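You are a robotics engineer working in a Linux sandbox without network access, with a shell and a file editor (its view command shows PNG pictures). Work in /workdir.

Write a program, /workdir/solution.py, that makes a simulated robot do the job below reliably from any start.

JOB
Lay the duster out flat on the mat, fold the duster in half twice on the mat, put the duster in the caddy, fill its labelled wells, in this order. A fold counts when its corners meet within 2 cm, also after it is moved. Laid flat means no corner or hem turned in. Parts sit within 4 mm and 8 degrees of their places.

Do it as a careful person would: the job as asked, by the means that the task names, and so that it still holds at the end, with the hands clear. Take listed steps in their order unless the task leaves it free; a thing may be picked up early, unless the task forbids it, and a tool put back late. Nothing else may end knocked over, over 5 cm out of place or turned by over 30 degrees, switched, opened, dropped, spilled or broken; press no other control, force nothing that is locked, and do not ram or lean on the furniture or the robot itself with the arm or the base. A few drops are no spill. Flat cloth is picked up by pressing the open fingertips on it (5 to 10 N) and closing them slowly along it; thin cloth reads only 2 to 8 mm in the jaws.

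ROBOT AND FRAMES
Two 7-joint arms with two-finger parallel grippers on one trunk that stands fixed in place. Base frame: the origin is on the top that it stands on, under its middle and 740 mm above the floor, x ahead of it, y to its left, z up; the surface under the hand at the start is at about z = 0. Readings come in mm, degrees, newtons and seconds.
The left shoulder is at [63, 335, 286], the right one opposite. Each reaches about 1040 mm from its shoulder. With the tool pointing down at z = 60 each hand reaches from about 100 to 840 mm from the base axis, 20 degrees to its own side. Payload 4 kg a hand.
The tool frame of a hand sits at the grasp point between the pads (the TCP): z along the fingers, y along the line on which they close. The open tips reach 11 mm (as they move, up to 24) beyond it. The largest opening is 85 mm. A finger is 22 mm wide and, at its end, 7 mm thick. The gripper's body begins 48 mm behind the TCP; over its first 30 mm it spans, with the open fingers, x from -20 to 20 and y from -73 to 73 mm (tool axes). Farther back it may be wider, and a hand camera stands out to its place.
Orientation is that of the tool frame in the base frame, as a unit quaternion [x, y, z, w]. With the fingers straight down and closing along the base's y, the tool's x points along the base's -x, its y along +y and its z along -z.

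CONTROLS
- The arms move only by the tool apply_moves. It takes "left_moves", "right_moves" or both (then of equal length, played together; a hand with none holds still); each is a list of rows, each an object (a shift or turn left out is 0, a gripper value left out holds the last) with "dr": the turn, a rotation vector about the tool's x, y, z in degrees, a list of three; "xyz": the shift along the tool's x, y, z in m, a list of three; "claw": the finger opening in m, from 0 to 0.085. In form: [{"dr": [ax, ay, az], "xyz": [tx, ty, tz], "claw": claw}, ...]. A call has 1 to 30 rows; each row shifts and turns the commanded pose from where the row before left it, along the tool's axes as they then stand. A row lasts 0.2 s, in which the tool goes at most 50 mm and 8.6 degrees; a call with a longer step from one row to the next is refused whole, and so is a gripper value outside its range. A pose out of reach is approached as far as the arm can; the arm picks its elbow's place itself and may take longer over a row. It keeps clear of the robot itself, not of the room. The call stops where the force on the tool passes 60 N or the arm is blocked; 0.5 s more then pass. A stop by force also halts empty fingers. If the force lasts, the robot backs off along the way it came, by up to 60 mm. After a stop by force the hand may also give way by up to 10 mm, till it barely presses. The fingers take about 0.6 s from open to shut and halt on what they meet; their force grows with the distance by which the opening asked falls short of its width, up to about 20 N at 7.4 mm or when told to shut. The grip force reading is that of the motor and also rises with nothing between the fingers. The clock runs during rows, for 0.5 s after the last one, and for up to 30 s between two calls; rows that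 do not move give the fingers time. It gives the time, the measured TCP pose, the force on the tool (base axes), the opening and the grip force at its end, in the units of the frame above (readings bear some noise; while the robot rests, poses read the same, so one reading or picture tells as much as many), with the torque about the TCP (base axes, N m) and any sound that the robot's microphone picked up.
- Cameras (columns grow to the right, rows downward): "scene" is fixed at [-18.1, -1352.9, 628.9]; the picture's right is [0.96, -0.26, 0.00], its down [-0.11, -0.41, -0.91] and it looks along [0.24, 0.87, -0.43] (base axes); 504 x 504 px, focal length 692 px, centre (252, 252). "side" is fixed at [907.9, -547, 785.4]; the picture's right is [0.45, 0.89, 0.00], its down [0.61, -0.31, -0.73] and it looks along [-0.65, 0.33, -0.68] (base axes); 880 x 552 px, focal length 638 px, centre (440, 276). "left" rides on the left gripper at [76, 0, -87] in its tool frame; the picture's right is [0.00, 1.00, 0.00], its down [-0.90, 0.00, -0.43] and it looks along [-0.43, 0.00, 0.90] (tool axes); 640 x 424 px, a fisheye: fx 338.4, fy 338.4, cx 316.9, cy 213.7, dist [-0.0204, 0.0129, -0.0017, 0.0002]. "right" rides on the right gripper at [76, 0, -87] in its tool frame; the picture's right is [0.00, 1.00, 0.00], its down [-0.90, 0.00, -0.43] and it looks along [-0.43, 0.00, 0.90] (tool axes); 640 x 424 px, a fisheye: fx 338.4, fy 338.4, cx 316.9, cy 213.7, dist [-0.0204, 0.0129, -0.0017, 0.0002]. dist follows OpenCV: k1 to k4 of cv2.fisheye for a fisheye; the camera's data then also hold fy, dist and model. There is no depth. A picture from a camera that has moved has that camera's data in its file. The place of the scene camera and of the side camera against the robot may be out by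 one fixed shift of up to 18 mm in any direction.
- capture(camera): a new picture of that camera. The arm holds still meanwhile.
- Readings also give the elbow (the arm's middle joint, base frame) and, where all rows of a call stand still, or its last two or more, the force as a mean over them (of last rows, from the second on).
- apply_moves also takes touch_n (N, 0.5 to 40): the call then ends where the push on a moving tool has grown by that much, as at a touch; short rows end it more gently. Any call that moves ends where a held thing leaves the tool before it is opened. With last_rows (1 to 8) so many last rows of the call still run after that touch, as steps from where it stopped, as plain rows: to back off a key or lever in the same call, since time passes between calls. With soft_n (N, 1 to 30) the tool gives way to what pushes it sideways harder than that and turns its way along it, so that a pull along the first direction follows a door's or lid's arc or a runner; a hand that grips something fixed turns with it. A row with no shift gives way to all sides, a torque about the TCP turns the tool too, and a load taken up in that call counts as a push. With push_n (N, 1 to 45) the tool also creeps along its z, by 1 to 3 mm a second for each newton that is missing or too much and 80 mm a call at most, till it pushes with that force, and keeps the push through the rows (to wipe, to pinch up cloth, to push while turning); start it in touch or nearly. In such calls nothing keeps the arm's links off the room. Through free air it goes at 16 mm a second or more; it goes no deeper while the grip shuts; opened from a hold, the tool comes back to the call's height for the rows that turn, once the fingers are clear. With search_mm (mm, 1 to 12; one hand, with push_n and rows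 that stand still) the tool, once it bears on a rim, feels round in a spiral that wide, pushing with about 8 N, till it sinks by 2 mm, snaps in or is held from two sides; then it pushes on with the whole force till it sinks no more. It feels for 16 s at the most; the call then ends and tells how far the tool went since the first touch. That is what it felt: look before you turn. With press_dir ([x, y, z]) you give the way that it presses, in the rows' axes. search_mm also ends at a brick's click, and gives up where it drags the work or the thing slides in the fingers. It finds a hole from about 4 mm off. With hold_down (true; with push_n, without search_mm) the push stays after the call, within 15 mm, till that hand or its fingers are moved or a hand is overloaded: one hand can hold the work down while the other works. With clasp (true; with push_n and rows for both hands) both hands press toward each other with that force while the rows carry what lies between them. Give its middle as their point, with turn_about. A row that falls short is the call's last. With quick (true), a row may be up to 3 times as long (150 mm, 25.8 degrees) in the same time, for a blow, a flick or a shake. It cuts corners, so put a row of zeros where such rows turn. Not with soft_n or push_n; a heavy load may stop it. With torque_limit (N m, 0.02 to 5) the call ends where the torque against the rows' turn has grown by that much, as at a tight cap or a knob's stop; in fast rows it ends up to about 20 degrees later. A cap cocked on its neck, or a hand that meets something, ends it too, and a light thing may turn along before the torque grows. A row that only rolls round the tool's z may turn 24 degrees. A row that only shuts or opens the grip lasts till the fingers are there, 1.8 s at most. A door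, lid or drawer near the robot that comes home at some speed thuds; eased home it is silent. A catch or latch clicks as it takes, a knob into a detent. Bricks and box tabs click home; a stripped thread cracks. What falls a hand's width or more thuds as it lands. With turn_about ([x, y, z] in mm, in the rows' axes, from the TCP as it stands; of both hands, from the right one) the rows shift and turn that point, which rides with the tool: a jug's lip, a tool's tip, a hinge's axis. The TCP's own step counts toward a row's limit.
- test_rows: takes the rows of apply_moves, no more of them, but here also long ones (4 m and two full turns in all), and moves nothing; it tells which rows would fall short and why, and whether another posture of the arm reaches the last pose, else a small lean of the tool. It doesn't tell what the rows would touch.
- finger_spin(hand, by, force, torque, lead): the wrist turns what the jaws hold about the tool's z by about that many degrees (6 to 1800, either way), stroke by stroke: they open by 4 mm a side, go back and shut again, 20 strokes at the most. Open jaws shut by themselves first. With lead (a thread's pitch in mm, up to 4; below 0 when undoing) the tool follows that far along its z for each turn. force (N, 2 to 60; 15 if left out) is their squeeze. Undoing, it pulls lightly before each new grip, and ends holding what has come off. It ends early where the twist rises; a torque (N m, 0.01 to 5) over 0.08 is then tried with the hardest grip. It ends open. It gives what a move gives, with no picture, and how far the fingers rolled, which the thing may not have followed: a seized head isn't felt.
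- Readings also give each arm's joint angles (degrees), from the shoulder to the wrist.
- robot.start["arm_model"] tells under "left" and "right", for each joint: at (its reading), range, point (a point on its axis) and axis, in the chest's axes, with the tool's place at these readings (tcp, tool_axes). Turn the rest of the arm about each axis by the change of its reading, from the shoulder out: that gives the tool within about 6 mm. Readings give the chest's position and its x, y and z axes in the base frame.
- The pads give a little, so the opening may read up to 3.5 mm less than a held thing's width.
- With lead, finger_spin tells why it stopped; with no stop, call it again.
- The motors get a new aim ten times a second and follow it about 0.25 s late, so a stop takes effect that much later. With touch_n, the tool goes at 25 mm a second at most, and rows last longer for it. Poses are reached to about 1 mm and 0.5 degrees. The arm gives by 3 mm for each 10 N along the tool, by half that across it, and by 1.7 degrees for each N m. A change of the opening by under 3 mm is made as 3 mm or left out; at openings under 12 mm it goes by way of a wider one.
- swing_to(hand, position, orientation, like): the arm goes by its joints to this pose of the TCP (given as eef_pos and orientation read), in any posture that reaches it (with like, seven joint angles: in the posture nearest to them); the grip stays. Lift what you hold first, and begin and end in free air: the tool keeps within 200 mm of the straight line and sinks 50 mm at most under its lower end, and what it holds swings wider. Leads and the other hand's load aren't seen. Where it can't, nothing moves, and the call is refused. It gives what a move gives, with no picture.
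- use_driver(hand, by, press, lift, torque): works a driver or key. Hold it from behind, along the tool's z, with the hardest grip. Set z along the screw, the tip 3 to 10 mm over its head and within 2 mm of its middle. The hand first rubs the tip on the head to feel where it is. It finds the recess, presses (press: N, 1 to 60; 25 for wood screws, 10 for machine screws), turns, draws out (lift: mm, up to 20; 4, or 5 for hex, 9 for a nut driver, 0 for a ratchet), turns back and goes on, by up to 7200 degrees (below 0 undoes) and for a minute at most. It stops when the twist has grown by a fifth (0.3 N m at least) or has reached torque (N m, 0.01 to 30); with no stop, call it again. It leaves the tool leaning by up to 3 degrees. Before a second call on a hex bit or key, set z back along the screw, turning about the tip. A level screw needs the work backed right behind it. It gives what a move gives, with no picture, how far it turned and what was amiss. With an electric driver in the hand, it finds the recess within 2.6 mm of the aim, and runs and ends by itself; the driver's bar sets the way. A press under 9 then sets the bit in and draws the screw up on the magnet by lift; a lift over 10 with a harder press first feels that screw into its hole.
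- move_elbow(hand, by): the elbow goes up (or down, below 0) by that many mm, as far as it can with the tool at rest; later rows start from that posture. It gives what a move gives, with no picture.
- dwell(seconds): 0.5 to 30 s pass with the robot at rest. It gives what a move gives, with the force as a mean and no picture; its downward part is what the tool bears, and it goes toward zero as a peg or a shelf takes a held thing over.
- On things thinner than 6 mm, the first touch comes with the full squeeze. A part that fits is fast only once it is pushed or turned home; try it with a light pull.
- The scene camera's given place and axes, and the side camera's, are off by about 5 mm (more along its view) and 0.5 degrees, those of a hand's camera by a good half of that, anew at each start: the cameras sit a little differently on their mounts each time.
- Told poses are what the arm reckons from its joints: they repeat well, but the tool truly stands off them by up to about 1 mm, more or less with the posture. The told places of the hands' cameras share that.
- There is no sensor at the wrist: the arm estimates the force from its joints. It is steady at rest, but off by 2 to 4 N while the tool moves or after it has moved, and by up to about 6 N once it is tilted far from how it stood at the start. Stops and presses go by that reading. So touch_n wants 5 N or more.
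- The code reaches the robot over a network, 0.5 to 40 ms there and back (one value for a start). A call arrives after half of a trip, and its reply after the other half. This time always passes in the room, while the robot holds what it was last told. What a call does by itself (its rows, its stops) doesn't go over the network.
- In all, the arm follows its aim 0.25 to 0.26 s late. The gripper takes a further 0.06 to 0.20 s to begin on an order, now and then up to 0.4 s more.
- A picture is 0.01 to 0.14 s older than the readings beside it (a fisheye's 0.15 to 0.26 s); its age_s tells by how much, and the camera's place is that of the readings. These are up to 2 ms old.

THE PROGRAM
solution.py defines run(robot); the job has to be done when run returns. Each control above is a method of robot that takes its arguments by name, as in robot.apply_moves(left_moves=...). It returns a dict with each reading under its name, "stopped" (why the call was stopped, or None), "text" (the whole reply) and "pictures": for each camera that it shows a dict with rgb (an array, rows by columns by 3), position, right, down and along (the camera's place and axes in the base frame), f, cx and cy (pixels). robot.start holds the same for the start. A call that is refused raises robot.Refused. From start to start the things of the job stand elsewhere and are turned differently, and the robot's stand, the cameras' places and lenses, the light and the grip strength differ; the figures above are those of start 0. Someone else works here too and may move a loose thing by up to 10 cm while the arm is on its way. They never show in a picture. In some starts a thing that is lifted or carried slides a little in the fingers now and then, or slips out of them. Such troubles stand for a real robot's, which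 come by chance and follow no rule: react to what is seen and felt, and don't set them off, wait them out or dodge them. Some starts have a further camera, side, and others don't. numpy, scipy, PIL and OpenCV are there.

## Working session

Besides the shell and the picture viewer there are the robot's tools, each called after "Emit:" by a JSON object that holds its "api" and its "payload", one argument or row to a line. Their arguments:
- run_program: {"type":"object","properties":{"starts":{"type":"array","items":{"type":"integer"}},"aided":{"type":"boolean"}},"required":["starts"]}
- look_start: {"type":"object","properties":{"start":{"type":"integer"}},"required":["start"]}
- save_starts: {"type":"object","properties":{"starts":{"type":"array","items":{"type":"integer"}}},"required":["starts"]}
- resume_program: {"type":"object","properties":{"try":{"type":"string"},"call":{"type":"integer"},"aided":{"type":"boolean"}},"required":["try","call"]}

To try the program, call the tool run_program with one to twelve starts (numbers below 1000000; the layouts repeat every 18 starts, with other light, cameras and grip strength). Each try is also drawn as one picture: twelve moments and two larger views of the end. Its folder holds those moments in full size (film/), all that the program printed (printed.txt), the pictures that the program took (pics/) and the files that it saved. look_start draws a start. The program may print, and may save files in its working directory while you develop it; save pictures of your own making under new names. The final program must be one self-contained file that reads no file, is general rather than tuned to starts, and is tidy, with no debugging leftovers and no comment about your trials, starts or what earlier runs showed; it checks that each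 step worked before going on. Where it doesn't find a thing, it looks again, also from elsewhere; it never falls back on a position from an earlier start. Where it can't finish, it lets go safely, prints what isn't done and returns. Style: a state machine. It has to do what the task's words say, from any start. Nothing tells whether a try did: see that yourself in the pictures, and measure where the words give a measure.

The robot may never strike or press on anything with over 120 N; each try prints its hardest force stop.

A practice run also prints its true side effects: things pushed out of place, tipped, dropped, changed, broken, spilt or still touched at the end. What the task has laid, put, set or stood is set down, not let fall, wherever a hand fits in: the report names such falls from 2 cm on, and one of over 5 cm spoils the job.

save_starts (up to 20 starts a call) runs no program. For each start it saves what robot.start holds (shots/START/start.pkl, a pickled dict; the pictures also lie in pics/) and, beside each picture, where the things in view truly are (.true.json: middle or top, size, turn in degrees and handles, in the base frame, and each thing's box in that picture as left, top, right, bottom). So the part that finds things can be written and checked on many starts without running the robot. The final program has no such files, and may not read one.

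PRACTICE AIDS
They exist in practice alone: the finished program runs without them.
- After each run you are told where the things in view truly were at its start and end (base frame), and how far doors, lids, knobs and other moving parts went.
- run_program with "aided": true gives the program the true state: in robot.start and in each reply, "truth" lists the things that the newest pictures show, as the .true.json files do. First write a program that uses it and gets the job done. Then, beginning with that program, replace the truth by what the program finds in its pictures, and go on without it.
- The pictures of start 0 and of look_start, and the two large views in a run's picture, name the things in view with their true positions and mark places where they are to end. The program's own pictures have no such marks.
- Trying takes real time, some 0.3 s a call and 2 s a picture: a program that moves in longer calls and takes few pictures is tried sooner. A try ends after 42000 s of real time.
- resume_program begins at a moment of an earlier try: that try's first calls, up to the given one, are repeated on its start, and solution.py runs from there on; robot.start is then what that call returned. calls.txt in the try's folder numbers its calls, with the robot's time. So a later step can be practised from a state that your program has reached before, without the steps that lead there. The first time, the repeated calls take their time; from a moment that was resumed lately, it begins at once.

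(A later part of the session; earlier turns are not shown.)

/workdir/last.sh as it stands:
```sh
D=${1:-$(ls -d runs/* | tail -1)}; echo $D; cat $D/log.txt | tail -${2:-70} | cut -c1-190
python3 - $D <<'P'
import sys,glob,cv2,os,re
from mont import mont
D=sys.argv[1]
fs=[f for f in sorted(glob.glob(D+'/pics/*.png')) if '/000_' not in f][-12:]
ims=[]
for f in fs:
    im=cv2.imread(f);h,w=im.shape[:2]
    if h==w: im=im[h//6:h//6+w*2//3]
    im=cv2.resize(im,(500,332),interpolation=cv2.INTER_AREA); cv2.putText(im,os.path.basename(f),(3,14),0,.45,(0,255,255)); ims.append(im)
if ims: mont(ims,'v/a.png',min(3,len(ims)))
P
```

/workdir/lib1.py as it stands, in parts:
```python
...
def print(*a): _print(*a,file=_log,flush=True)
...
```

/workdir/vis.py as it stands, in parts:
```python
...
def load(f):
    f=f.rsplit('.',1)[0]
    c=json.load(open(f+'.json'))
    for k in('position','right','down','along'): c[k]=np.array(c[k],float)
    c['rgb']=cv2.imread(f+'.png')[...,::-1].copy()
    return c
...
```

```bash
cd /workdir; for f in e3 e49 e50 e56 e57 e58 e59 e60; do echo "=== $f"; cat $f.py; done; cat vis.py; cat lg.sh
```

```text
=== e3
ITEMS={'oil':(35,50),'polish':(52,32),'grease':(30,45),'brush':(26,45)}
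def park(b):
    base=b.K['right'].pt[0]
    it={n:U(thing(b.r.start,n)['centre']) for n in ITEMS}
    order=sorted(it,key=lambda n:-np.linalg.norm((it[n]-base)[:2]))
    for k,n in enumerate(order):
        d,z=ITEMS[n];p=np.r_[it[n][:2],z];h=hd(p-base);R=ori(h,35)
        b.swing('right',p+Z*130,R)
        b.go(right=(None,None,d+22))
        b.go(right=(p,R))
        b.go(right=(None,None,0),pad=3)
        b.go(right=(p+Z*110,R))
        q=np.array([620-75*k,300,z]);R2=ori(180,35)
        b.path(right=[((p+q)/2+Z*110,ori((h+180)/2,35)),(q+Z*110,R2)])
        b.go(right=(q+Z*.5,R2))
        b.go(right=(None,None,d+22),pad=2)
        b.go(right=(q+Z*130,R2))
    b.cap('side')
def run(robot):
    b=Bot(robot)
    c=b.duster(robot.start)
    p,R=b.pose('left')
    b.go(left=([150,200,300],R))
    b.swing('left',[-50,150,250],ori(-45))
    park(b)
    m=c.mean(0)
    e=(c[0]-c[3])*[1,1,0];e/=np.linalg.norm(e);n=np.cross(Z,e)
    pl=c[3]+e*28+n*16; pr=c[0]+(n-e)*23
    RL=ori(hd(n),-25); RR=ori(hd(n)-45,12)
    b.swing('right',pr+Z*200,RR)
    b.cap('right')
    b.pinch('right',pr,RR,hover=70)
    b.cap('right')
    b.swing('left',pl+[-80,30,200],RL)
    b.cap('left')
    b.pinch('left',pl,RL,hover=70)
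    b.cap('left')
    b.go(left=(pl+Z*100,None),right=(pr+Z*100,None),step=25)
    b.cap('left','right','side')
=== e49
def run(robot):
    b=Bot(robot)
    c=b.duster(robot.start)
    t=[t for t in robot.start['truth'] if t['name']=='caddy' and 'top' in t][0]
    m=U(t['top']);a=(t['yaw']+45+45)%90-45
    n=hv(a);e=hv(a+90)
    def tr(p): return np.array([(p-m)@n,(p-m)@e])
    p=np.array([360,175,32.]);R=ori(58,35)
    b.swing('right',p+Z*130,R);b.go(right=(None,None,78))
    b.go(right=(p,R));b.go(right=(None,None,0),pad=3)
    q=np.array([320,340,32.]);R2=ori(70,35)
    b.path(right=[(p+Z*60,R),(q+Z*60,R2),(q,R2)][:1]);R2=ori(-20,35)
    b.path(right=[(p+Z*60+[-80,0,0],R2),([250,340,92],R2),([250,340,32],R2)]);b.go(right=(None,None,78),pad=2)
    b.path(right=[([250,300,200],R2)])
    pl=m+n*(-112+17)+e*(tr(c[3])[1]-15); pr=m+n*(tr(c[0])[0]+18)+e*(-112+27)
    RL=ori(a,-22); RR=ori(a-30,10,a)
    b.swing('right',pr+Z*200,RR)
    b.pinch('right',pr,RR,op=24,hover=60)
    b.swing('left',pl+[-80,30,200],RL)
    b.pinch('left',pl,RL,op=26,hover=60)
    assert b.last['right_finger_gap']>.8
    b.go(left=(pl+Z*100,None),right=(pr+Z*100,None),step=25)
    def W(*ws):
        o={'left':[],'right':[]}
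        for m,S,RL,RR in ws:
            l,r=pair(m,-90,S);o['left'].append((l,RL));o['right'].append((r,RR))
        return o
    b.path(**W(([370,-60,230],220,ori(0,-22),ori(-30,10,0)),([345,20,360],270,ori(0,-26),ori(-10,0)),([325,75,420],295,ori(-10,28,175),ori(10,5,90))),step=30,pad=5);b.duster()
    b.cap('scene','side')
    b.path(**W(([325,75,365],295,ori(-10,26,175),ori(10,5,90)),([270,75,320],295,ori(-10,22,175),ori(15,12,100)),([90,70,170],295,ori(-15,10,180),ori(25,25,100))),step=25);b.duster()
    b.cap('side')
    RL=ori(-20,5,90);RR=ori(20,20,150)
    b.go(left=(tcp([-62,197,12],RL),RL),right=(tcp([-62,-98,12],RR),RR),step=20);b.duster()
    b.go(left=(None,None,35),right=(None,None,35),pad=1)
    b.go(left=(b.pose('left')[0]+[10,10,120],None,60),right=(b.pose('right')[0]+[10,-5,120],None,60))
    b.go(right=([100,0,300],ori(45,10)))
    top(b)
=== e50
def run(robot):
    b=Bot(robot)
    c=b.duster(robot.start)
    A,Bc,C,D=named(c)
    l0=(A+D)/2;r0=(Bc+C)/2;a=hd(r0-l0);e=hv(a)
    l0=l0+e*28;r0=r0-e*28;S=np.linalg.norm(r0-l0);m=(l0+r0)/2
    R=ori(a)
    b.go(left=(l0+[20,20,170],R,36),right=(r0+Z*150,R,36))
    b.path(left=[(tcp(l0+Z*6,R,36),R)],right=[(tcp(r0+Z*6,R,36),R)])
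    squeeze(b,HANDS,36)
    R=ori(0)
    def W(*ws):
        o={'left':[],'right':[]}
        for u,v,z in ws:
            l,r=pair([u,v,z],0,S-2);o['left'].append((tcp(l,R),R));o['right'].append((tcp(r,R),R))
        return o
    b.path(**W((100,m[1],100),(105,m[1],195)),step=25,pad=4);b.duster()
    b.cap('side','scene')
    b.path(**W((105,15,195),(105,20,170),(105,60,150),(105,90,120),(105,150,65),(105,208,12)),step=20);b.duster()
    b.go(left=(None,None,36),right=(None,None,36),pad=1)
    b.path(left=[(b.pose('left')[0]+[0,0,90],None,40),([100,208,160],None)],right=[(b.pose('right')[0]+[0,0,90],None,40),([380,165,150],ori(20,20),80)]);b.duster()
    b.cap('side')
=== e56
def run(robot):
    b=Bot(robot)
    ue,vs=282,200
    RL=ori(88,8,0);op=44
    q=np.array([ue-30+op/2,vs,0])
    b.go(left=(tcp(q+Z*120+[-30,-30,0],RL,op),RL,op))
    b.cap('left')
    b.path(left=[(tcp(q+Z*60,RL,op),RL),(tcp(q+Z*12,RL,op),RL)])
    b.cap('left')
    squeeze2(b,{'left':-hv(0)},op,push=6,lead=0)
    b.cap('left')
    RL=ori(88,32,180)
    ur=250;vs=208
    b.go(left=(tcp([ur-22,vs-36,110],RL),RL),step=20);c=b.duster()
    R=ori(175,50,15)
    b.swing('right',[ur+100,vs-13,140],R)
    b.cap('right','side')
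    b.path(right=[([ur+40,vs-30,90],R,80)],step=18);b.duster()
    b.cap('right')
=== e57
def run(robot):
    b=Bot(robot)
    RL=ori(88,25,215)
    b.go(left=(tcp([238,185,118],RL),RL),step=20);c=b.duster()
    R=ori(175,50,15)
    b.swing('right',[350,170,140],R)
    b.cap('right','side')
    b.path(right=[([300,150,80],R,80)],step=18);b.duster()
    b.cap('right')
=== e58
def run(robot):
    b=Bot(robot)
    R=ori(175,50,5)
    b.path(right=[([290,142,65],R,70),([254,134,33],R)],step=15);b.duster()
    b.cap('right')
    b.go(right=(None,None,0),pad=3);c=b.duster()
    p,R=b.pose('right');d=R.inv().apply(c[NEAR]-p);print('# in jaws',d)
    b.cap('right')
    b.path(right=[([285,105,45],ori(130,50,0))]+TW(185,85,PR[0]),left=[(tcp([270,200,90],oz(0,-22)),oz(0,-22))]+TW(185,205,PL[0]),step=20);c=b.duster()
    b.cap('right','side')
    page4(b)
=== e59
def run(robot):
    b=Bot(robot)
    b.duster(robot.start)
    nosegrip(b,[197,130],-3)
    lowcarry(b,np.array([497,-100,0]),-11)
=== e60
def run(robot):
    b=Bot(robot)
    m=np.array([497,-100,0.]);a=-11;n=hv(a);e=hv(a+90)
    w=m+e*150
    b.go(right=look(b,'right',w,260,a+90)+(85,));b.cap('right')
    b.go(right=look(b,'right',w,180,a+90));b.cap('right')
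    b.go(right=look(b,'right',np.array([420,230]),400,60));b.cap('right')
    b.go(right=look(b,'right',np.array([440,280]),260,60));b.cap('right')
    b.go(right=look(b,'right',np.array([250,320]),260,70));b.cap('right')
    print([t for t in b.last['truth']])
import json,numpy as np,cv2,math
from lib0 import uv,touv,S2
def load(f):
    f=f.rsplit('.',1)[0]
    c=json.load(open(f+'.json'))
    for k in('position','right','down','along'): c[k]=np.array(c[k],float)
    c['rgb']=cv2.imread(f+'.png')[...,::-1].copy()
    return c
def project(c,P):
    d=np.asarray(P,float)-c['position']
    x,y,z=d@c['right'],d@c['down'],d@c['along']
    if c.get('model')=='fisheye':
        r=np.hypot(x,y)+1e-9; th=np.arctan2(r,z); k=c['dist']; t2=th*th
        s=th*(1+t2*(k[0]+t2*(k[1]+t2*(k[2]+t2*k[3]))))/r
        return np.stack([c['cx']+c['f']*x*s,c['cy']+c['fy']*y*s],-1)
    return np.stack([c['cx']+c['f']*x/z,c['cy']+c['f']*y/z],-1)
def ray(c,px):
    px=np.asarray(px,float)
    x=(px[...,0]-c['cx'])/c['f']; y=(px[...,1]-c['cy'])/c.get('fy',c['f'])
    if c.get('model')=='fisheye':
        rd=np.hypot(x,y)+1e-12; th=rd.copy(); k=c['dist']
        for _ in range(8):
            t2=th*th; th=rd/(1+t2*(k[0]+t2*(k[1]+t2*(k[2]+t2*k[3]))))
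        x,y,z=x/rd*np.sin(th),y/rd*np.sin(th),np.cos(th)
    else: z=np.ones_like(x)
    d=x[...,None]*c['right']+y[...,None]*c['down']+z[...,None]*c['along']
    return d/np.linalg.norm(d,axis=-1,keepdims=True)
def hit(c,px,z):
    d=ray(c,px); return c['position']+d*((z-c['position'][2])/d[...,2])[...,None]
def ortho(c,z=0,u0=-450,u1=850,v0=-300,v1=500,s=1.,grid=True):
    U,V=np.meshgrid(np.arange(u0,u1,1/s),np.arange(v1,v0,-1/s))
    P=np.stack([110+(U+V)*S2,-103+(V-U)*S2,np.full(U.shape,float(z))],-1)
    p=project(c,P).astype(np.float32)
    im=cv2.remap(c['rgb'][...,::-1].copy(),p[...,0],p[...,1],cv2.INTER_CUBIC)
    if grid:
        for u in range(-400,900,100):
            x=int((u-u0)*s); cv2.line(im,(x,0),(x,im.shape[0]),(120,120,0),1); cv2.putText(im,str(u),(x+2,12),0,.4,(0,255,255))
        for v in range(-300,600,100):
            y=int((v1-v)*s); cv2.line(im,(0,y),(im.shape[1],y),(120,120,0),1); cv2.putText(im,str(v),(2,y-2),0,.4,(0,255,255))
    return im
sh last.sh "$1" 300 | grep -vE 'swing' | sed -E 's/rt=[0-9]+ //; s/elb.*\]//; s/g=[0-9.]+ //; s/duster \[[^]]*\] own //; s/ \{\}//' | uniq | cut -c1-140
```

```bash
cd /workdir; cat last.sh mont.py summ.py; ls shots/4 shots/4/pics; cat shots/4/pics/*scene.true.json | head -c 5000; ls runs | tail -5; ls runs/071* runs/071*/pics; python -c "
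import pickle
s=pickle.load(open('shots/4/start.pkl','rb'))
print(s.keys()); print({k:list(v.keys()) for k,v in s['pictures'].items()})
print(s['text'])
"; for i in $(seq 0 17); do ls shots/$i/pics | grep -c side.png; done | tr '\n' ' '
```

```text
D=${1:-$(ls -d runs/* | tail -1)}; echo $D; cat $D/log.txt | tail -${2:-70} | cut -c1-190
python3 - $D <<'P'
import sys,glob,cv2,os,re
from mont import mont
D=sys.argv[1]
fs=[f for f in sorted(glob.glob(D+'/pics/*.png')) if '/000_' not in f][-12:]
ims=[]
for f in fs:
    im=cv2.imread(f);h,w=im.shape[:2]
    if h==w: im=im[h//6:h//6+w*2//3]
    im=cv2.resize(im,(500,332),interpolation=cv2.INTER_AREA); cv2.putText(im,os.path.basename(f),(3,14),0,.45,(0,255,255)); ims.append(im)
if ims: mont(ims,'v/a.png',min(3,len(ims)))
P
import sys,cv2,numpy as np
def mont(files,out,cols,w=None,label=True):
    ims=[cv2.imread(f) if isinstance(f,str) else f for f in files]
    if w: ims=[cv2.resize(i,(w,int(i.shape[0]*w/i.shape[1])),interpolation=cv2.INTER_AREA) for i in ims]
    H=max(i.shape[0] for i in ims);W=max(i.shape[1] for i in ims)
    rows=(len(ims)+cols-1)//cols
    M=np.zeros((rows*H,cols*W,3),np.uint8)
    for k,i in enumerate(ims):
        r,c=divmod(k,cols); M[r*H:r*H+i.shape[0],c*W:c*W+i.shape[1]]=i
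        if label and isinstance(files[k],str): cv2.putText(M,files[k][-34:],(c*W+3,r*H+14),0,0.45,(0,255,255),1)
    cv2.imwrite(out,M)
if __name__=='__main__':
    mont(sys.argv[4:],sys.argv[1],int(sys.argv[2]),int(sys.argv[3]))
import json,glob,pickle,sys
import numpy as np
for s in map(int,sys.argv[1:]):
    d=pickle.load(open(f'shots/{s}/start.pkl','rb'))
    th={}
    for f in glob.glob(f'shots/{s}/pics/*.true.json'):
        for t in json.load(open(f))['things']:
            th[t['name']+('_top' if 'top' in t else '')]=t
    print('==',s,list(d['pictures']),'L',d['left_eef_pos'],d['left_orientation'],'R',d['right_eef_pos'],d['right_orientation'],'chest',d['chest position'], 'bases',d['arm_model']['left']['point'][0],d['arm_model']['right']['point'][0])
    for c in ('scene','side'):
        if c in d['pictures']: p=d['pictures'][c]; print('  ',c,p['position'],p['along'],p['f'],p['rgb'].shape)
    oth=[]
    for n,t in th.items():
        if 'socket' in n or 'adaptor' in n: oth.append(n); continue
        print('  ',n,{k:v for k,v in t.items() if k not in('name','box','corners','foot_top_z')})
    print('  ',oth)
shots/4:
pics
start.pkl

shots/4/pics:
000_left.json
000_left.png
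000_left.true.json
000_right.json
000_right.png
000_right.true.json
000_scene.json
000_scene.png
000_scene.true.json
000_side.json
000_side.png
000_side.true.json
{"time_s": 0.0, "things": [{"name": "duster", "centre": [393.0, -526.0, 17.0], "corners": [[247.0, -512.0, 12.0], [364.0, -676.0, 5.0], [510.0, -551.0, 5.0], [402.0, -381.0, 5.0]], "top_z": 55.0, "own_corners": [[247.0, -512.0, 12.0], [364.0, -676.0, 5.0], [498.0, -587.0, 5.0], [402.0, -381.0, 5.0]], "lies_open": 0.34, "box": [316, 279, 420, 323]}, {"name": "mat", "top": [110.0, -103.0, 2.0], "size": [464.0, 464.0], "yaw": 45.0}, {"name": "caddy", "top": [391.0, -525.0, 4.0], "size": [224.0, 224.0], "yaw": 34.0}, {"name": "caddy", "centre": [423.0, -503.0, 13.0], "size": [232.0, 310.0, 26.0], "yaw": -56.0, "tilt": 0, "foot_top_z": [0.0, 26.0], "box": [306, 271, 431, 334]}, {"name": "tool oil dropper", "centre": [174.0, -436.0, 54.0], "size": [35.0, 35.0, 108.0], "yaw": -32.0, "tilt": 0, "foot_top_z": [0.0, 108.0], "box": [282, 292, 300, 342]}, {"name": "polish tin", "centre": [396.0, -254.0, 23.0], "size": [52.0, 52.0, 46.0], "yaw": 71.0, "tilt": 0, "foot_top_z": [0.0, 46.0], "box": [262, 267, 281, 288]}, {"name": "grease stick", "centre": [266.0, -404.0, 40.0], "size": [30.0, 30.0, 80.0], "yaw": 110.0, "tilt": 0, "foot_top_z": [0.0, 80.0], "box": [291, 284, 304, 319]}, {"name": "round brush", "centre": [287.0, -322.0, 53.0], "size": [26.0, 26.0, 106.0], "yaw": -50.0, "tilt": 0, "foot_top_z": [0.0, 106.0], "box": [267, 265, 278, 308]}, {"name": "deep twenty-four socket", "centre": [585.0, -682.0, 33.0], "size": [34.0, 34.0, 66.0], "yaw": -57.0, "tilt": 0, "foot_top_z": [0.0, 66.0], "box": [439, 271, 457, 299]}, {"name": "spark plug socket", "centre": [641.0, -623.0, 32.0], "size": [23.0, 23.0, 64.0], "yaw": -66.0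, "tilt": 0, "foot_top_z": [0.0, 64.0], "box": [423, 262, 435, 286]}, {"name": "short thirty-two socket", "centre": [524.0, -744.0, 19.0], "size": [44.0, 44.0, 38.0], "yaw": 151.0, "tilt": 0, "foot_top_z": [0.0, 38.0], "box": [459, 294, 482, 316]}, {"name": "tall socket extension", "centre": [639.0, -740.0, 63.0], "size": [23.0, 23.0, 125.0], "yaw": -75.0, "tilt": 0, "foot_top_z": [0.0, 125.0], "box": [468, 250, 485, 296]}, {"name": "deep eighteen socket", "centre": [576.0, -797.0, 33.0], "size": [26.0, 26.0, 66.0], "yaw": 165.0, "tilt": 0, "foot_top_z": [0.0, 66.0], "box": [490, 282, 504, 311]}, {"name": "drive adaptor", "centre": [705.0, -565.0, 20.0], "size": [23.0, 23.0, 40.0], "yaw": -58.0, "tilt": 0, "foot_top_z": [0.0, 40.0], "box": [407, 261, 416, 275]}, {"name": "deep twenty-seven socket", "centre": [699.0, -679.0, 33.0], "size": [38.0, 38.0, 66.0], "yaw": -60.0, "tilt": 0, "foot_top_z": [0.0, 66.0], "box": [446, 259, 463, 285]}, {"name": "short twenty-four socket", "centre": [756.0, -619.0, 19.0], "size": [34.0, 34.0, 38.0], "yaw": 175.0, "tilt": 0, "foot_top_z": [0.0, 38.0], "box": [429, 259, 441, 274]}]}067_start4
068_start4
069_start4
070_start4
071_start4
runs/071_start4:
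calls.txt
film
film.png
log.txt
pics
printed.txt
solution.py

runs/071_start4/pics:
167_side.json
167_side.png
169_right.json
169_right.png
171_right.json
171_right.png
173_right.json
173_right.png
175_right.json
175_right.png
178_right.json
178_right.png
dict_keys(['stopped', 'text', 'clock', 'left_eef_pos', 'left_orientation', 'left_wrist_force', 'left_torque', 'left_finger_gap', 'left_grip_force', 'left_joint angles', 'left_elbow', 'right_eef_pos', 'right_orientation', 'right_wrist_force', 'right_torque', 'right_finger_gap', 'right_grip_force', 'right_joint angles', 'right_elbow', 'chest position', 'chest axes', 'pictures', 'arm_model'])
{'scene': ['position', 'right', 'down', 'along', 'f', 'cx', 'cy', 'age_s', 'rgb'], 'right': ['position', 'right', 'down', 'along', 'f', 'cx', 'cy', 'fy', 'dist', 'model', 'age_s', 'rgb'], 'left': ['position', 'right', 'down', 'along', 'f', 'cx', 'cy', 'fy', 'dist', 'model', 'age_s', 'rgb'], 'side': ['position', 'right', 'down', 'along', 'f', 'cx', 'cy', 'age_s', 'rgb']}
clock: 0.0
left_eef_pos: [451.3, -87.3, 250.4]
left_orientation: [0.0, 1.0, 0.0, 0.0]
left_wrist_force: [0.0, 0.0, 0.0]
left_torque: [0.0, 0.0, 0.0]
left_finger_gap: 85.1
left_grip_force: 0.0
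left_joint angles: [47.8, 38.5, 2.3, 61.5, -1.4, 80.0, 134.2]
left_elbow: [240.0, 139.0, 615.1]
right_eef_pos: [444.2, -561.5, 302.0]
right_orientation: [0.0, 1.0, 0.001, 0.0]
right_wrist_force: [0.0, 0.0, 0.0]
right_torque: [0.0, 0.0, 0.0]
right_finger_gap: 85.1
right_grip_force: 0.0
right_joint angles: [-10.3, 20.9, 30.5, 84.0, -10.7, 78.1, -138.5]
right_elbow: [209.0, -364.0, 678.1]
chest position: [-0.1, 0.0, 285.9]
chest axes: [[1.0, 0.0, 0.0], [0.0, 1.0, 0.0], [0.0, 0.0, 1.0]]
1 1 1 1 1 1 1 1 1 1 1 1 1 1 1 1 1 1 
```

View /workdir/start0/pics/000_scene.png

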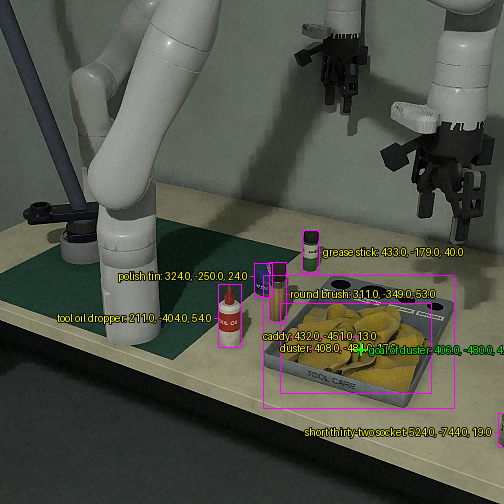

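View /workdir/start0/pics/000_side.png

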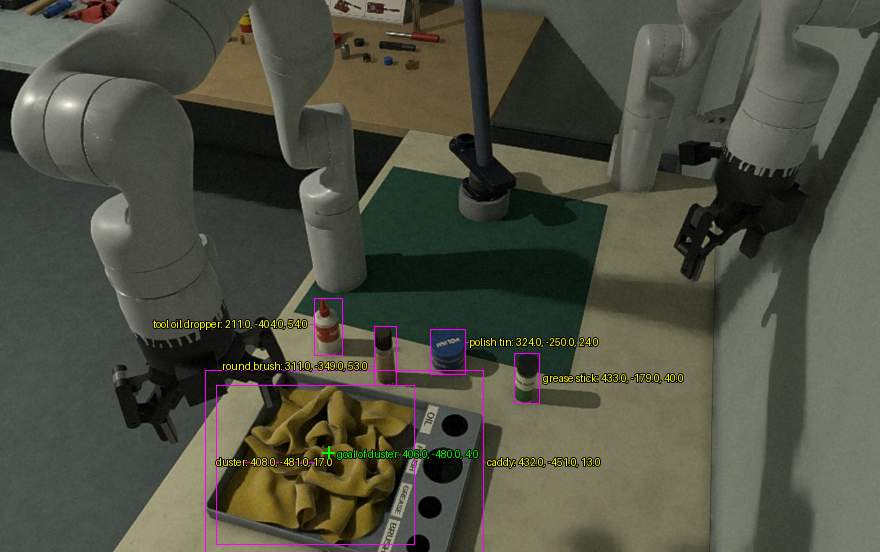

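```bash
cd /workdir; cat > tab.py <<'E'
import json,glob,pickle,sys
import numpy as np
from scipy.spatial.transform import Rotation as Rot
T=Rot.from_euler('z',-45,degrees=True); O=np.array([110.,-103,0])
def U(p): return T.inv().apply(np.array(p,float)-O)
for s in range(18):
    d=pickle.load(open(f'shots/{s}/start.pkl','rb'))
    th={}
    for f in glob.glob(f'shots/{s}/pics/*.true.json'):
        for t in json.load(open(f))['things']:
            th[t['name']+('_top' if 'top' in t else '')]=t
    r=lambda p:np.round(U(p)).astype(int).tolist()
    print(s,'L',r(d['left_eef_pos']),d['left_orientation'][0],'R',r(d['right_eef_pos']),'tray',r(th['caddy_top']['top'])[:2],(th['caddy_top']['yaw']+90)%90-45,*[n[:3]+str(r(th[n]['centre'])[:2]) if n in th else n+'?' for n in('tool oil dropper','polish tin','grease stick','round brush')], [th[n]['size'][::2] for n in('tool oil dropper','polish tin','grease stick','round brush') if n in th][:4], th['caddy']['size'],'mat',th['mat_top']['top'], r(d['arm_model']['right']['point'][0]+np.array(d['chest position'])),'scene',r(d['pictures']['scene']['position']),'side',r(d['pictures']['side']['position']))
E
python tab.py; cat runs/071_start4/printed.txt | tail -5; sed -n 1,400p lib0.py | head -20
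```

```text
0 L [238, 375, 290] 0.0 R [591, -83, 262] tray [476, -57] 3.0 too[284, -141] pol[255, 47] gre[282, 175] rou[316, -32] [[35.0, 108.0], [52.0, 46.0], [30.0, 80.0], [26.0, 106.0]] [232.0, 310.0, 26.0] mat [110.0, -103.0, 2.0] [125, -196, 158] scene [793, -974, 629] side [878, 250, 785]
1 L [242, 370, 284] 0.0 R [476, -15, 245] tray [464, -82] -3.0 too[272, 39] pol[345, 177] gre[294, -132] rou[277, -48] [[35.0, 108.0], [52.0, 46.0], [30.0, 80.0], [26.0, 106.0]] [232.0, 310.0, 26.0] mat [110.0, -103.0, 2.0] [125, -196, 158] scene [165, -811, 544] side [760, -653, 1090]
2 L [123, 253, 270] 0.002 R [600, -62, 250] tray [485, -120] -1.0 too[312, -127] pol[303, 91] gre[254, -105] rou[283, -31] [[35.0, 108.0], [52.0, 46.0], [30.0, 80.0], [26.0, 106.0]] [232.0, 310.0, 26.0] mat [110.0, -103.0, 2.0] [125, -196, 158] scene [719, -732, 416] side [-80, -1086, 835]
3 L [145, 227, 276] 0.0 R [476, -34, 282] tray [535, -48] 22.0 too[303, -185] pol[250, 104] gre[289, -121] rou[305, 38] [[35.0, 108.0], [52.0, 46.0], [30.0, 80.0], [26.0, 106.0]] [232.0, 310.0, 26.0] mat [110.0, -103.0, 2.0] [125, -196, 157] scene [623, -794, 550] side [350, -895, 1135]
4 L [230, 252, 250] 0.0 R [561, -88, 302] tray [497, -100] -11.0 too[281, -190] pol[309, 95] gre[323, -103] rou[280, -30] [[35.0, 108.0], [52.0, 46.0], [30.0, 80.0], [26.0, 106.0]] [232.0, 310.0, 26.0] mat [110.0, -103.0, 2.0] [125, -196, 158] scene [56, -906, 456] side [975, 304, 665]
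5 L [276, 332, 332] 0.0 R [549, -86, 283] tray [493, 6] 2.0 too[332, -165] pol[256, 45] gre[304, -88] rou[273, -11] [[35.0, 108.0], [52.0, 46.0], [30.0, 80.0], [26.0, 106.0]] [232.0, 310.0, 26.0] mat [110.0, -103.0, 2.0] [125, -196, 158] scene [1075, 156, 370] side [410, -1252, 1200]
6 L [118, 258, 273] 0.001 R [599, -144, 259] tray [491, -89] 9.0 too[301, -95] pol[258, 173] gre[179, -103] rou[292, 9] [[35.0, 108.0], [52.0, 46.0], [30.0, 80.0], [26.0, 106.0]] [232.0, 310.0, 26.0] mat [110.0, -103.0, 2.0] [125, -196, 158] scene [649, -1085, 698] side [919, 177, 1242]
7 L [121, 256, 250] 0.0 R [469, -102, 345] tray [506, -46] -1.0 too[309, -156] pol[251, 120] gre[312, 88] rou[271, -42] [[35.0, 108.0], [52.0, 46.0], [30.0, 80.0], [26.0, 106.0]] [232.0, 310.0, 26.0] mat [110.0, -103.0, 2.0] [125, -196, 158] scene [811, -1033, 594] side [844, 23, 846]
8 L [228, 255, 343] 0.001 R [589, -145, 288] tray [474, -91] 5.0 too[301, -173] pol[261, -103] gre[249, -173] rou[266, 38] [[35.0, 108.0], [52.0, 46.0], [30.0, 80.0], [26.0, 106.0]] [232.0, 310.0, 26.0] mat [110.0, -103.0, 2.0] [125, -196, 158] scene [-84, -1179, 617] side [831, -836, 896]
9 L [151, 220, 342] -0.001 R [577, -157, 255] tray [498, -78] 0.0 too[292, -156] pol[287, 69] gre[284, -74] rou[337, -46] [[35.0, 108.0], [52.0, 46.0], [30.0, 80.0], [26.0, 106.0]] [232.0, 310.0, 26.0] mat [110.0, -103.0, 2.0] [125, -196, 158] scene [538, -788, 531] side [893, 144, 766]
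10 L [226, 259, 350] 0.0 R [518, -33, 308] tray [481, 33] -9.0 too[330, -147] pol[269, 79] gre[306, 186] rou[307, -62] [[35.0, 108.0], [52.0, 46.0], [30.0, 80.0], [26.0, 106.0]] [232.0, 310.0, 26.0] mat [110.0, -103.0, 2.0] [125, -196, 158] scene [1428, 243, 433] side [246, -879, 1104]
11 L [118, 259, 273] 0.0 R [583, -143, 278] tray [496, 0] 7.0 too[279, -188] pol[279, 88] gre[310, -74] rou[274, 11] [[35.0, 108.0], [52.0, 46.0], [30.0, 80.0], [26.0, 106.0]] [232.0, 310.0, 26.0] mat [110.0, -103.0, 2.0] [125, -196, 158] scene [757, -1104, 462] side [929, 108, 1226]
12 L [132, 243, 254] 0.0 R [548, -46, 249] tray [501, 5] 4.0 too[307, 147] pol[292, 59] gre[338, -143] rou[314, -68] [[35.0, 108.0], [52.0, 46.0], [30.0, 80.0], [26.0, 106.0]] [232.0, 310.0, 26.0] mat [110.0, -103.0, 2.0] [125, -196, 157] scene [78, -855, 538] side [190, -827, 1162]
13 L [226, 258, 349] 0.001 R [586, -152, 326] tray [498, -34] -3.0 too[309, -163] pol[246, 103] gre[287, -86] rou[324, 21] [[35.0, 108.0], [52.0, 46.0], [30.0, 80.0], [26.0, 106.0]] [232.0, 310.0, 26.0] mat [110.0, -103.0, 2.0] [125, -196, 158] scene [705, -752, 314] side [1002, -29, 636]
14 L [153, 217, 343] 0.003 R [505, -106, 306] tray [518, -63] 5.0 too[265, -155] pol[283, 37] gre[277, -88] rou[297, -33] [[35.0, 108.0], [52.0, 46.0], [30.0, 80.0], [26.0, 106.0]] [232.0, 310.0, 26.0] mat [110.0, -103.0, 2.0] [125, -196, 158] scene [652, -807, 366] side [763, 167, 918]
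15 L [254, 358, 295] 0.001 R [498, -119, 310] tray [494, -105] -4.0 too[329, -173] pol[320, 127] gre[303, -88] rou[297, -27] [[35.0, 108.0], [52.0, 46.0], [30.0, 80.0], [26.0, 106.0]] [232.0, 310.0, 26.0] mat [110.0, -103.0, 2.0] [125, -196, 158] scene [52, -828, 564] side [312, -833, 1153]
16 L [138, 236, 255] 0.0 R [488, -82, 335] tray [499, 8] 10.0 too[347, -220] pol[269, 115] gre[266, 25] rou[277, -107] [[35.0, 108.0], [52.0, 46.0], [30.0, 80.0], [26.0, 106.0]] [232.0, 310.0, 26.0] mat [110.0, -103.0, 2.0] [125, -196, 157] scene [1008, -954, 506] side [855, 149, 836]
17 L [162, 205, 338] -0.001 R [453, -42, 320] tray [478, -81] -19.0 too[288, -197] pol[276, 175] gre[272, -109] rou[291, 52] [[35.0, 108.0], [52.0, 46.0], [30.0, 80.0], [26.0, 106.0]] [232.0, 310.0, 26.0] mat [110.0, -103.0, 2.0] [125, -196, 158] scene [205, -905, 492] side [943, -940, 1397]
import math, time, pickle
import numpy as np, cv2
from scipy.spatial.transform import Rotation as Rot

S2=math.sqrt(.5)
def uv(u,v,z=0.): return np.array([110+(u+v)*S2,-103+(v-u)*S2,z])
def touv(p): return np.round([((p[0]-110)-(p[1]+103))*S2,((p[0]-110)+(p[1]+103))*S2,p[2]],1)
def down(yaw,tilt=0.,tdir=0.):
    """tool down, tool -x pointing along yaw; fingers leaning by tilt toward heading tdir"""
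    R=Rot.from_euler('z',yaw,degrees=True)*Rot.from_quat([0,1,0,0])
    a=math.radians(tdir)
    return Rot.from_rotvec(np.array([math.sin(a),-math.cos(a),0])*math.radians(tilt))*R
class Bot:
    def __init__(s,robot):
        s.r=robot; s.last=robot.start; s.n=0
        s.cmd={h:s.pose(h) for h in('left','right')}
        s.t0=time.time()
    def pose(s,h): return np.array(s.last[h+'_eef_pos'],float),Rot.from_quat(s.last[h+'_orientation'])
    def rows(s,h,p,R,n,claw=None,frm=None):
        p0,R0=frm or s.pose(h); out=[]
```

```bash
mkdir -p /workdir/src; cd /workdir/src; cat > p1_core.py <<'E'
"""Lay the duster flat, fold it twice, put it in the caddy and fill the caddy's wells.

Lengths are in mm and angles in degrees.  Once the mat has been found, places are given in the
mat's frame: the origin is its middle, u runs along an edge toward the caddy, v to the left of
that, z up.  Headings count from u toward v.
"""
import itertools
import math

import cv2
import numpy as np
from scipy import ndimage, optimize
from scipy.spatial import cKDTree
from scipy.spatial.transform import Rotation

UP = np.array([0.0, 0.0, 1.0])
HANDS = ("left", "right")
CAMERA = np.array([76.0, 0.0, -87.0])      # a hand camera in its tool frame
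WRIST = 310.0                              # from the TCP back to the wrist


class Trouble(Exception):
    """A step did not go as it should."""


# ---------------------------------------------------------------- geometry

def along(heading):
    """The level unit vector with this heading."""
    return np.array([math.cos(math.radians(heading)), math.sin(math.radians(heading)), 0.0])


def heading_of(vector):
    return math.degrees(math.atan2(vector[1], vector[0]))


def wrap(angle, period=360.0):
    return (angle + period / 2) % period - period / 2


def at(point, z):
    """The point moved to height z."""
    return np.array([point[0], point[1], z], float)


def span(a, b):
    """The level distance between two points."""
    return math.hypot(a[0] - b[0], a[1] - b[1])


def tip_over(toward, angle):
    return Rotation.from_rotvec(along(toward + 90) * math.radians(angle))


def down(camera, lean=0.0, toward=None):
    """Fingers down, the camera on the side given by a heading, the wrist leaning to another."""
    upright = Rotation.from_euler("z", camera + 180, degrees=True) * Rotation.from_quat([0, 1, 0, 0])
    return tip_over(camera if toward is None else toward, lean) * upright


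def by_tips(tips, rot, gap=0.0):
    """The pose that has the lowest edge of the fingertips at a point."""
    beyond = math.sqrt(57.5 ** 2 - (gap / 2 - 5.5) ** 2) - 33
    tcp = np.asarray(tips, float) - rot.apply(UP) * beyond + UP * 11 * abs(rot.apply([1, 0, 0])[2])
    return tcp, rot


def by_camera(place, rot):
    """The pose that has the hand's camera at a point."""
    return np.asarray(place, float) - rot.apply(CAMERA), rot


class Frame:
    """A level frame, given in the base frame."""

    def __init__(self, origin=(0, 0, 0), heading=0.0):
        self.origin = at(origin, 0)
        self.turn = Rotation.from_euler("z", heading, degrees=True)

    def to_base(self, point):
        return self.origin + self.turn.apply(np.asarray(point, float))

    def from_base(self, point):
        return self.turn.inv().apply(np.asarray(point, float) - self.origin)


# ---------------------------------------------------------------- arms

class Chain:
    """The joints of one arm, in the base frame."""

    def __init__(self, model, chest):
        self.zero = np.array(model["at"])
        self.limits = np.array(model["range"])
        self.points = np.array(model["point"]) + chest
        self.axes = np.array(model["axis"]) / np.linalg.norm(model["axis"], axis=1)[:, None]
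        self.tcp = np.array(model["tcp"]) + chest
        self.tool = Rotation.from_matrix(np.array(model["tool_axes"]).T).as_matrix()

    def forward(self, angles):
        rot, shift, points, axes = np.eye(3), np.zeros(3), [], []
        for point, axis, angle in zip(self.points, self.axes, angles - self.zero):
            points.append(rot @ point + shift)
            axes.append(rot @ axis)
            turn = cv2.Rodrigues(axes[-1] * math.radians(angle))[0]
            rot, shift = turn @ rot, turn @ (shift - points[-1]) + points[-1]
        return rot @ self.tcp + shift, rot @ self.tool, np.array(points), np.array(axes)

    def solve(self, place, rot):
        """Joint angles with the elbow up, and by how much they miss the pose."""
        out = heading_of(place - rot.apply(UP) * WRIST - self.points[0])
        sign = np.sign(self.axes[0][2])
        angles = np.array([sign * out, 20, 0, 100, 0, 60, -sign * wrap(out - heading_of(rot.apply([1, 0, 0])))])
        goal = rot.as_matrix()
        for _ in range(60):
            tcp, tool, points, axes = self.forward(angles)
            miss = np.r_[place - tcp, 300 * cv2.Rodrigues(goal @ tool.T)[0].ravel()]
            jacobian = np.vstack([np.cross(axes, tcp - points).T, 300 * axes.T])
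            inverse = jacobian.T @ np.linalg.inv(jacobian @ jacobian.T + 100 * np.eye(6))
            elbow_up = np.array([0, 0, -0.5 * math.radians(angles[2]), 0, 0, 0, 0])
            change = inverse @ miss + elbow_up - inverse @ (jacobian @ elbow_up)
            change *= min(1.0, 0.4 / max(np.abs(change).max(), 1e-9))
            angles = np.clip(angles + np.degrees(change), self.limits[:, 0], self.limits[:, 1])
            if np.abs(change).max() < 1e-3:
                break
        return angles, np.linalg.norm(miss)


class Arms:
    """Both arms, moved by poses in the work frame."""

    def __init__(self, robot):
        self.robot = robot
        self.now = robot.start
        self.frame = Frame()
        chest = np.array(robot.start["chest position"])
        self.chains = {hand: Chain(robot.start["arm_model"][hand], chest) for hand in HANDS}

    def pose(self, hand):
        return (self.frame.from_base(self.now[hand + "_eef_pos"]),
                self.frame.turn.inv() * Rotation.from_quat(self.now[hand + "_orientation"]))

    def place(self, hand):
        return self.pose(hand)[0]

    def gap(self, hand):
        return self.now[hand + "_finger_gap"]

    def force(self, hand):
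        return self.frame.turn.inv().apply(self.now[hand + "_wrist_force"])

    def foot(self, hand):
        return at(self.frame.from_base(self.chains[hand].points[0]), 0)

    def posture(self, hand, pose):
        return self.chains[hand].solve(self.frame.to_base(pose[0]), self.frame.turn * pose[1])

    def call(self, name, **arguments):
        try:
            self.now = getattr(self.robot, name)(**arguments)
        except self.robot.Refused as refusal:
            raise Trouble(f"a move was refused: {refusal}") from refusal
        return self.now["stopped"]

    def move(self, step=45.0, rest=0, slack=12.0, **arguments):
        """Take the hands through lists of (place, rotation[, gap]); None keeps what was.

        Returns True where a touch that was asked for ended the move.
        """
        ways = {hand: arguments.pop(hand) for hand in HANDS if hand in arguments}
        ends = {hand: self.pose(hand) for hand in ways}
        rows = {hand: [] for hand in ways}
        for stage in zip(*ways.values()):
            legs, count = {}, 1
            for hand, (place, rot, *gap) in zip(ways, stage):
                place0, rot0 = ends[hand]
                ends[hand] = (place0 if place is None else np.asarray(place, float), rot0 if rot is None else rot)
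                shift, turn = ends[hand][0] - place0, (rot0.inv() * ends[hand][1]).as_rotvec()
                legs[hand] = rot0, shift, turn, {"claw": gap[0] / 1000} if gap else {}
                count = max(count, math.ceil(np.linalg.norm(shift) / step),
                            math.ceil(math.degrees(np.linalg.norm(turn)) / 8.3))
            for hand, (rot0, shift, turn, claw) in legs.items():
                for i in range(count):
                    tool = rot0 * Rotation.from_rotvec(turn * i / count)
                    rows[hand].append({"xyz": (tool.inv().apply(shift) / count / 1000).tolist(),
                                       "dr": np.degrees(turn / count).tolist(), **claw})
        rows = {hand: some + [{}] * rest for hand, some in rows.items()}
        for first in range(0, len(next(iter(rows.values()))), 30):
            part = {hand + "_moves": some[first:first + 30] for hand, some in rows.items()}
            stopped = self.call("apply_moves", **part, **arguments)
            if stopped and "touch_n" in arguments:
                return True
            if stopped:
                raise Trouble(f"a move was stopped: {stopped}")
        for hand, (place, rot) in ends.items():
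            reached, turned = self.pose(hand)
            if np.linalg.norm(reached - place) > slack or (turned.inv() * rot).magnitude() > 0.15:
                raise Trouble(f"the {hand} hand fell short of its pose")
        return False

    def go(self, **arguments):
        """Like move, with one pose for a hand."""
        return self.move(**{key: [value] if key in HANDS else value for key, value in arguments.items()})

    def swing(self, hand, pose):
        """Go to a pose by the joints, into the posture with the elbow up."""
        stopped = self.call("swing_to", hand=hand, position=self.frame.to_base(pose[0]).tolist(),
                            orientation=(self.frame.turn * pose[1]).as_quat().tolist(),
                            like=self.posture(hand, pose)[0].tolist())
        if stopped:
            raise Trouble(f"a swing was stopped: {stopped}")

    def roll(self, hand, camera, **arguments):
        """Roll an upright tool till its camera has this heading, the way that the wrist allows."""
        place, rot = self.pose(hand)
        out = heading_of(place - self.foot(hand))
        angle = wrap(heading_of(rot.apply([1, 0, 0])) - out) - wrap(camera - out)
        count = math.ceil(abs(angle) / 23.5)
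        if abs(angle) > 10:
            self.call("apply_moves", **{hand + "_moves": [{"dr": [0, 0, angle / count]}] * count}, **arguments)
E
cat > ../build.py <<'E'
import sys,glob,os,pickle,re
# usage: build.py final | dev [harness] [state.pkl]
parts=''.join(open(f).read().rstrip('\n')+'\n\n\n' for f in sorted(glob.glob('/workdir/src/p*.py'))).rstrip('\n')+'\n'
open('/workdir/main.py','w').write(parts)
if sys.argv[1]=='final': out=parts
else:
    out=parts+'\n\n'+open('/workdir/src/harness.py').read()
    st=open(sys.argv[3],'rb').read() if len(sys.argv)>3 else None
    out+=f'\nSTATE={st!r}\n'
    if len(sys.argv)>2 and sys.argv[2]!='-': out+=open(sys.argv[2]).read()
open('/workdir/solution.py','w').write(out)
compile(out,'solution.py','exec')
E
cat > harness.py <<'E'
import pickle, time, json, traceback
STATE=None
_log=open('log.txt','w')
def log(*a): print(*a,file=_log,flush=True)
np.set_printoptions(precision=1,suppress=True,linewidth=200)
_UV=Frame((110,-103,0),-45)
class Spy:
    def __init__(s,r): s.r=r; s.start=r.start; s.Refused=r.Refused; s.n=0; s.last=r.start; s.truth={}; s.note(r.start)
    def note(s,L):
        for t in L.get('truth') or []: s.truth[t['name']+('_top' if 'top' in t else '')]=t
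    def __getattr__(s,name):
        def f(**kw):
            t=time.time()
            try: L=getattr(s.r,name)(**kw)
            except s.r.Refused as e:
                log('REFUSED',name,e); raise
            s.n+=1; s.note(L)
            if name=='capture':
                log(f'#{s.n} capture',kw['camera'],_dust(L))
                if L.get('truth'): json.dump(L['truth'],open(f'truth_{s.n:03d}.json','w'))
                return L
            if name=='test_rows': log(f'#{s.n} test',L['text'][:300]); return L
            s.last=L
            hs=[h for h in HANDS if h+'_moves' in kw or kw.get('hand')==h] or HANDS
            for h in hs:
                log(f"#{s.n} t={L['clock']:.1f} {name[:2]} {h[0]} {_UV.from_base(L[h+'_eef_pos'])} F={_UV.turn.inv().apply(L[h+'_wrist_force'])} gap={L[h+'_finger_gap']} J={np.round(L[h+'_joint angles']).astype(int)}",L['stopped'] or '')
            ex=[l for l in L['text'].split('\n') if not re.match(r'(clock|left_|right_|chest|truth)',l)]
            ex=' '.join(ex).strip()
            if ex: log('     >',ex[:400])
            d=_dust(L)
            if d and d!=getattr(s,'_d',None) : log('     ',d)
            s.__dict__['_d']=d
            return L
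        if name.startswith('_'): raise AttributeError(name)
        return f
import re
def _dust(L):
    for t in L.get('truth') or []:
        if t['name']=='duster':
            c=np.array(t['own_corners']);d=c[:,None]-c[None]
            return f"own {np.round(_UV.from_base(c)).astype(int).tolist()} D {np.linalg.norm(d[...,:2],axis=-1).max():.0f}/{np.linalg.norm(d,axis=-1).max():.0f} open {t['lies_open']} top {t['top_z']}"
    return ''
E
cat > ../c1.py <<'E'
def run(robot):
    robot=Spy(robot); A=Arms(robot); A.frame=_UV
    A.roll('left',0)
    t=robot.truth['caddy_top']; m=_UV.from_base(t['top']); a=(t['yaw']+90)%90-45
    w=m+along(a+90)*159
    cap=lambda: robot.capture(camera='right')
    A.go(left=([-60,270,330],down(0)),right=(at(w,135),down(a-90)),rest=2);cap()
    A.roll('right',a+10)
    A.go(right=(at(w,300),down(a+20)),rest=2);cap()
    A.roll('right',a+90)
    A.go(right=(at(w,135),down(a+90)),rest=2);cap()
    A.go(right=by_camera([480,0,330],down(0)),rest=2);cap()
    A.go(right=by_camera([260,0,450],down(0,-8)),rest=2);cap()
    A.go(right=by_camera([130,50,420],down(30,-15)),rest=2);cap()
    robot.capture(camera='scene')
E
cd ..; python build.py dev c1.py
```

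```text
(no output)
```

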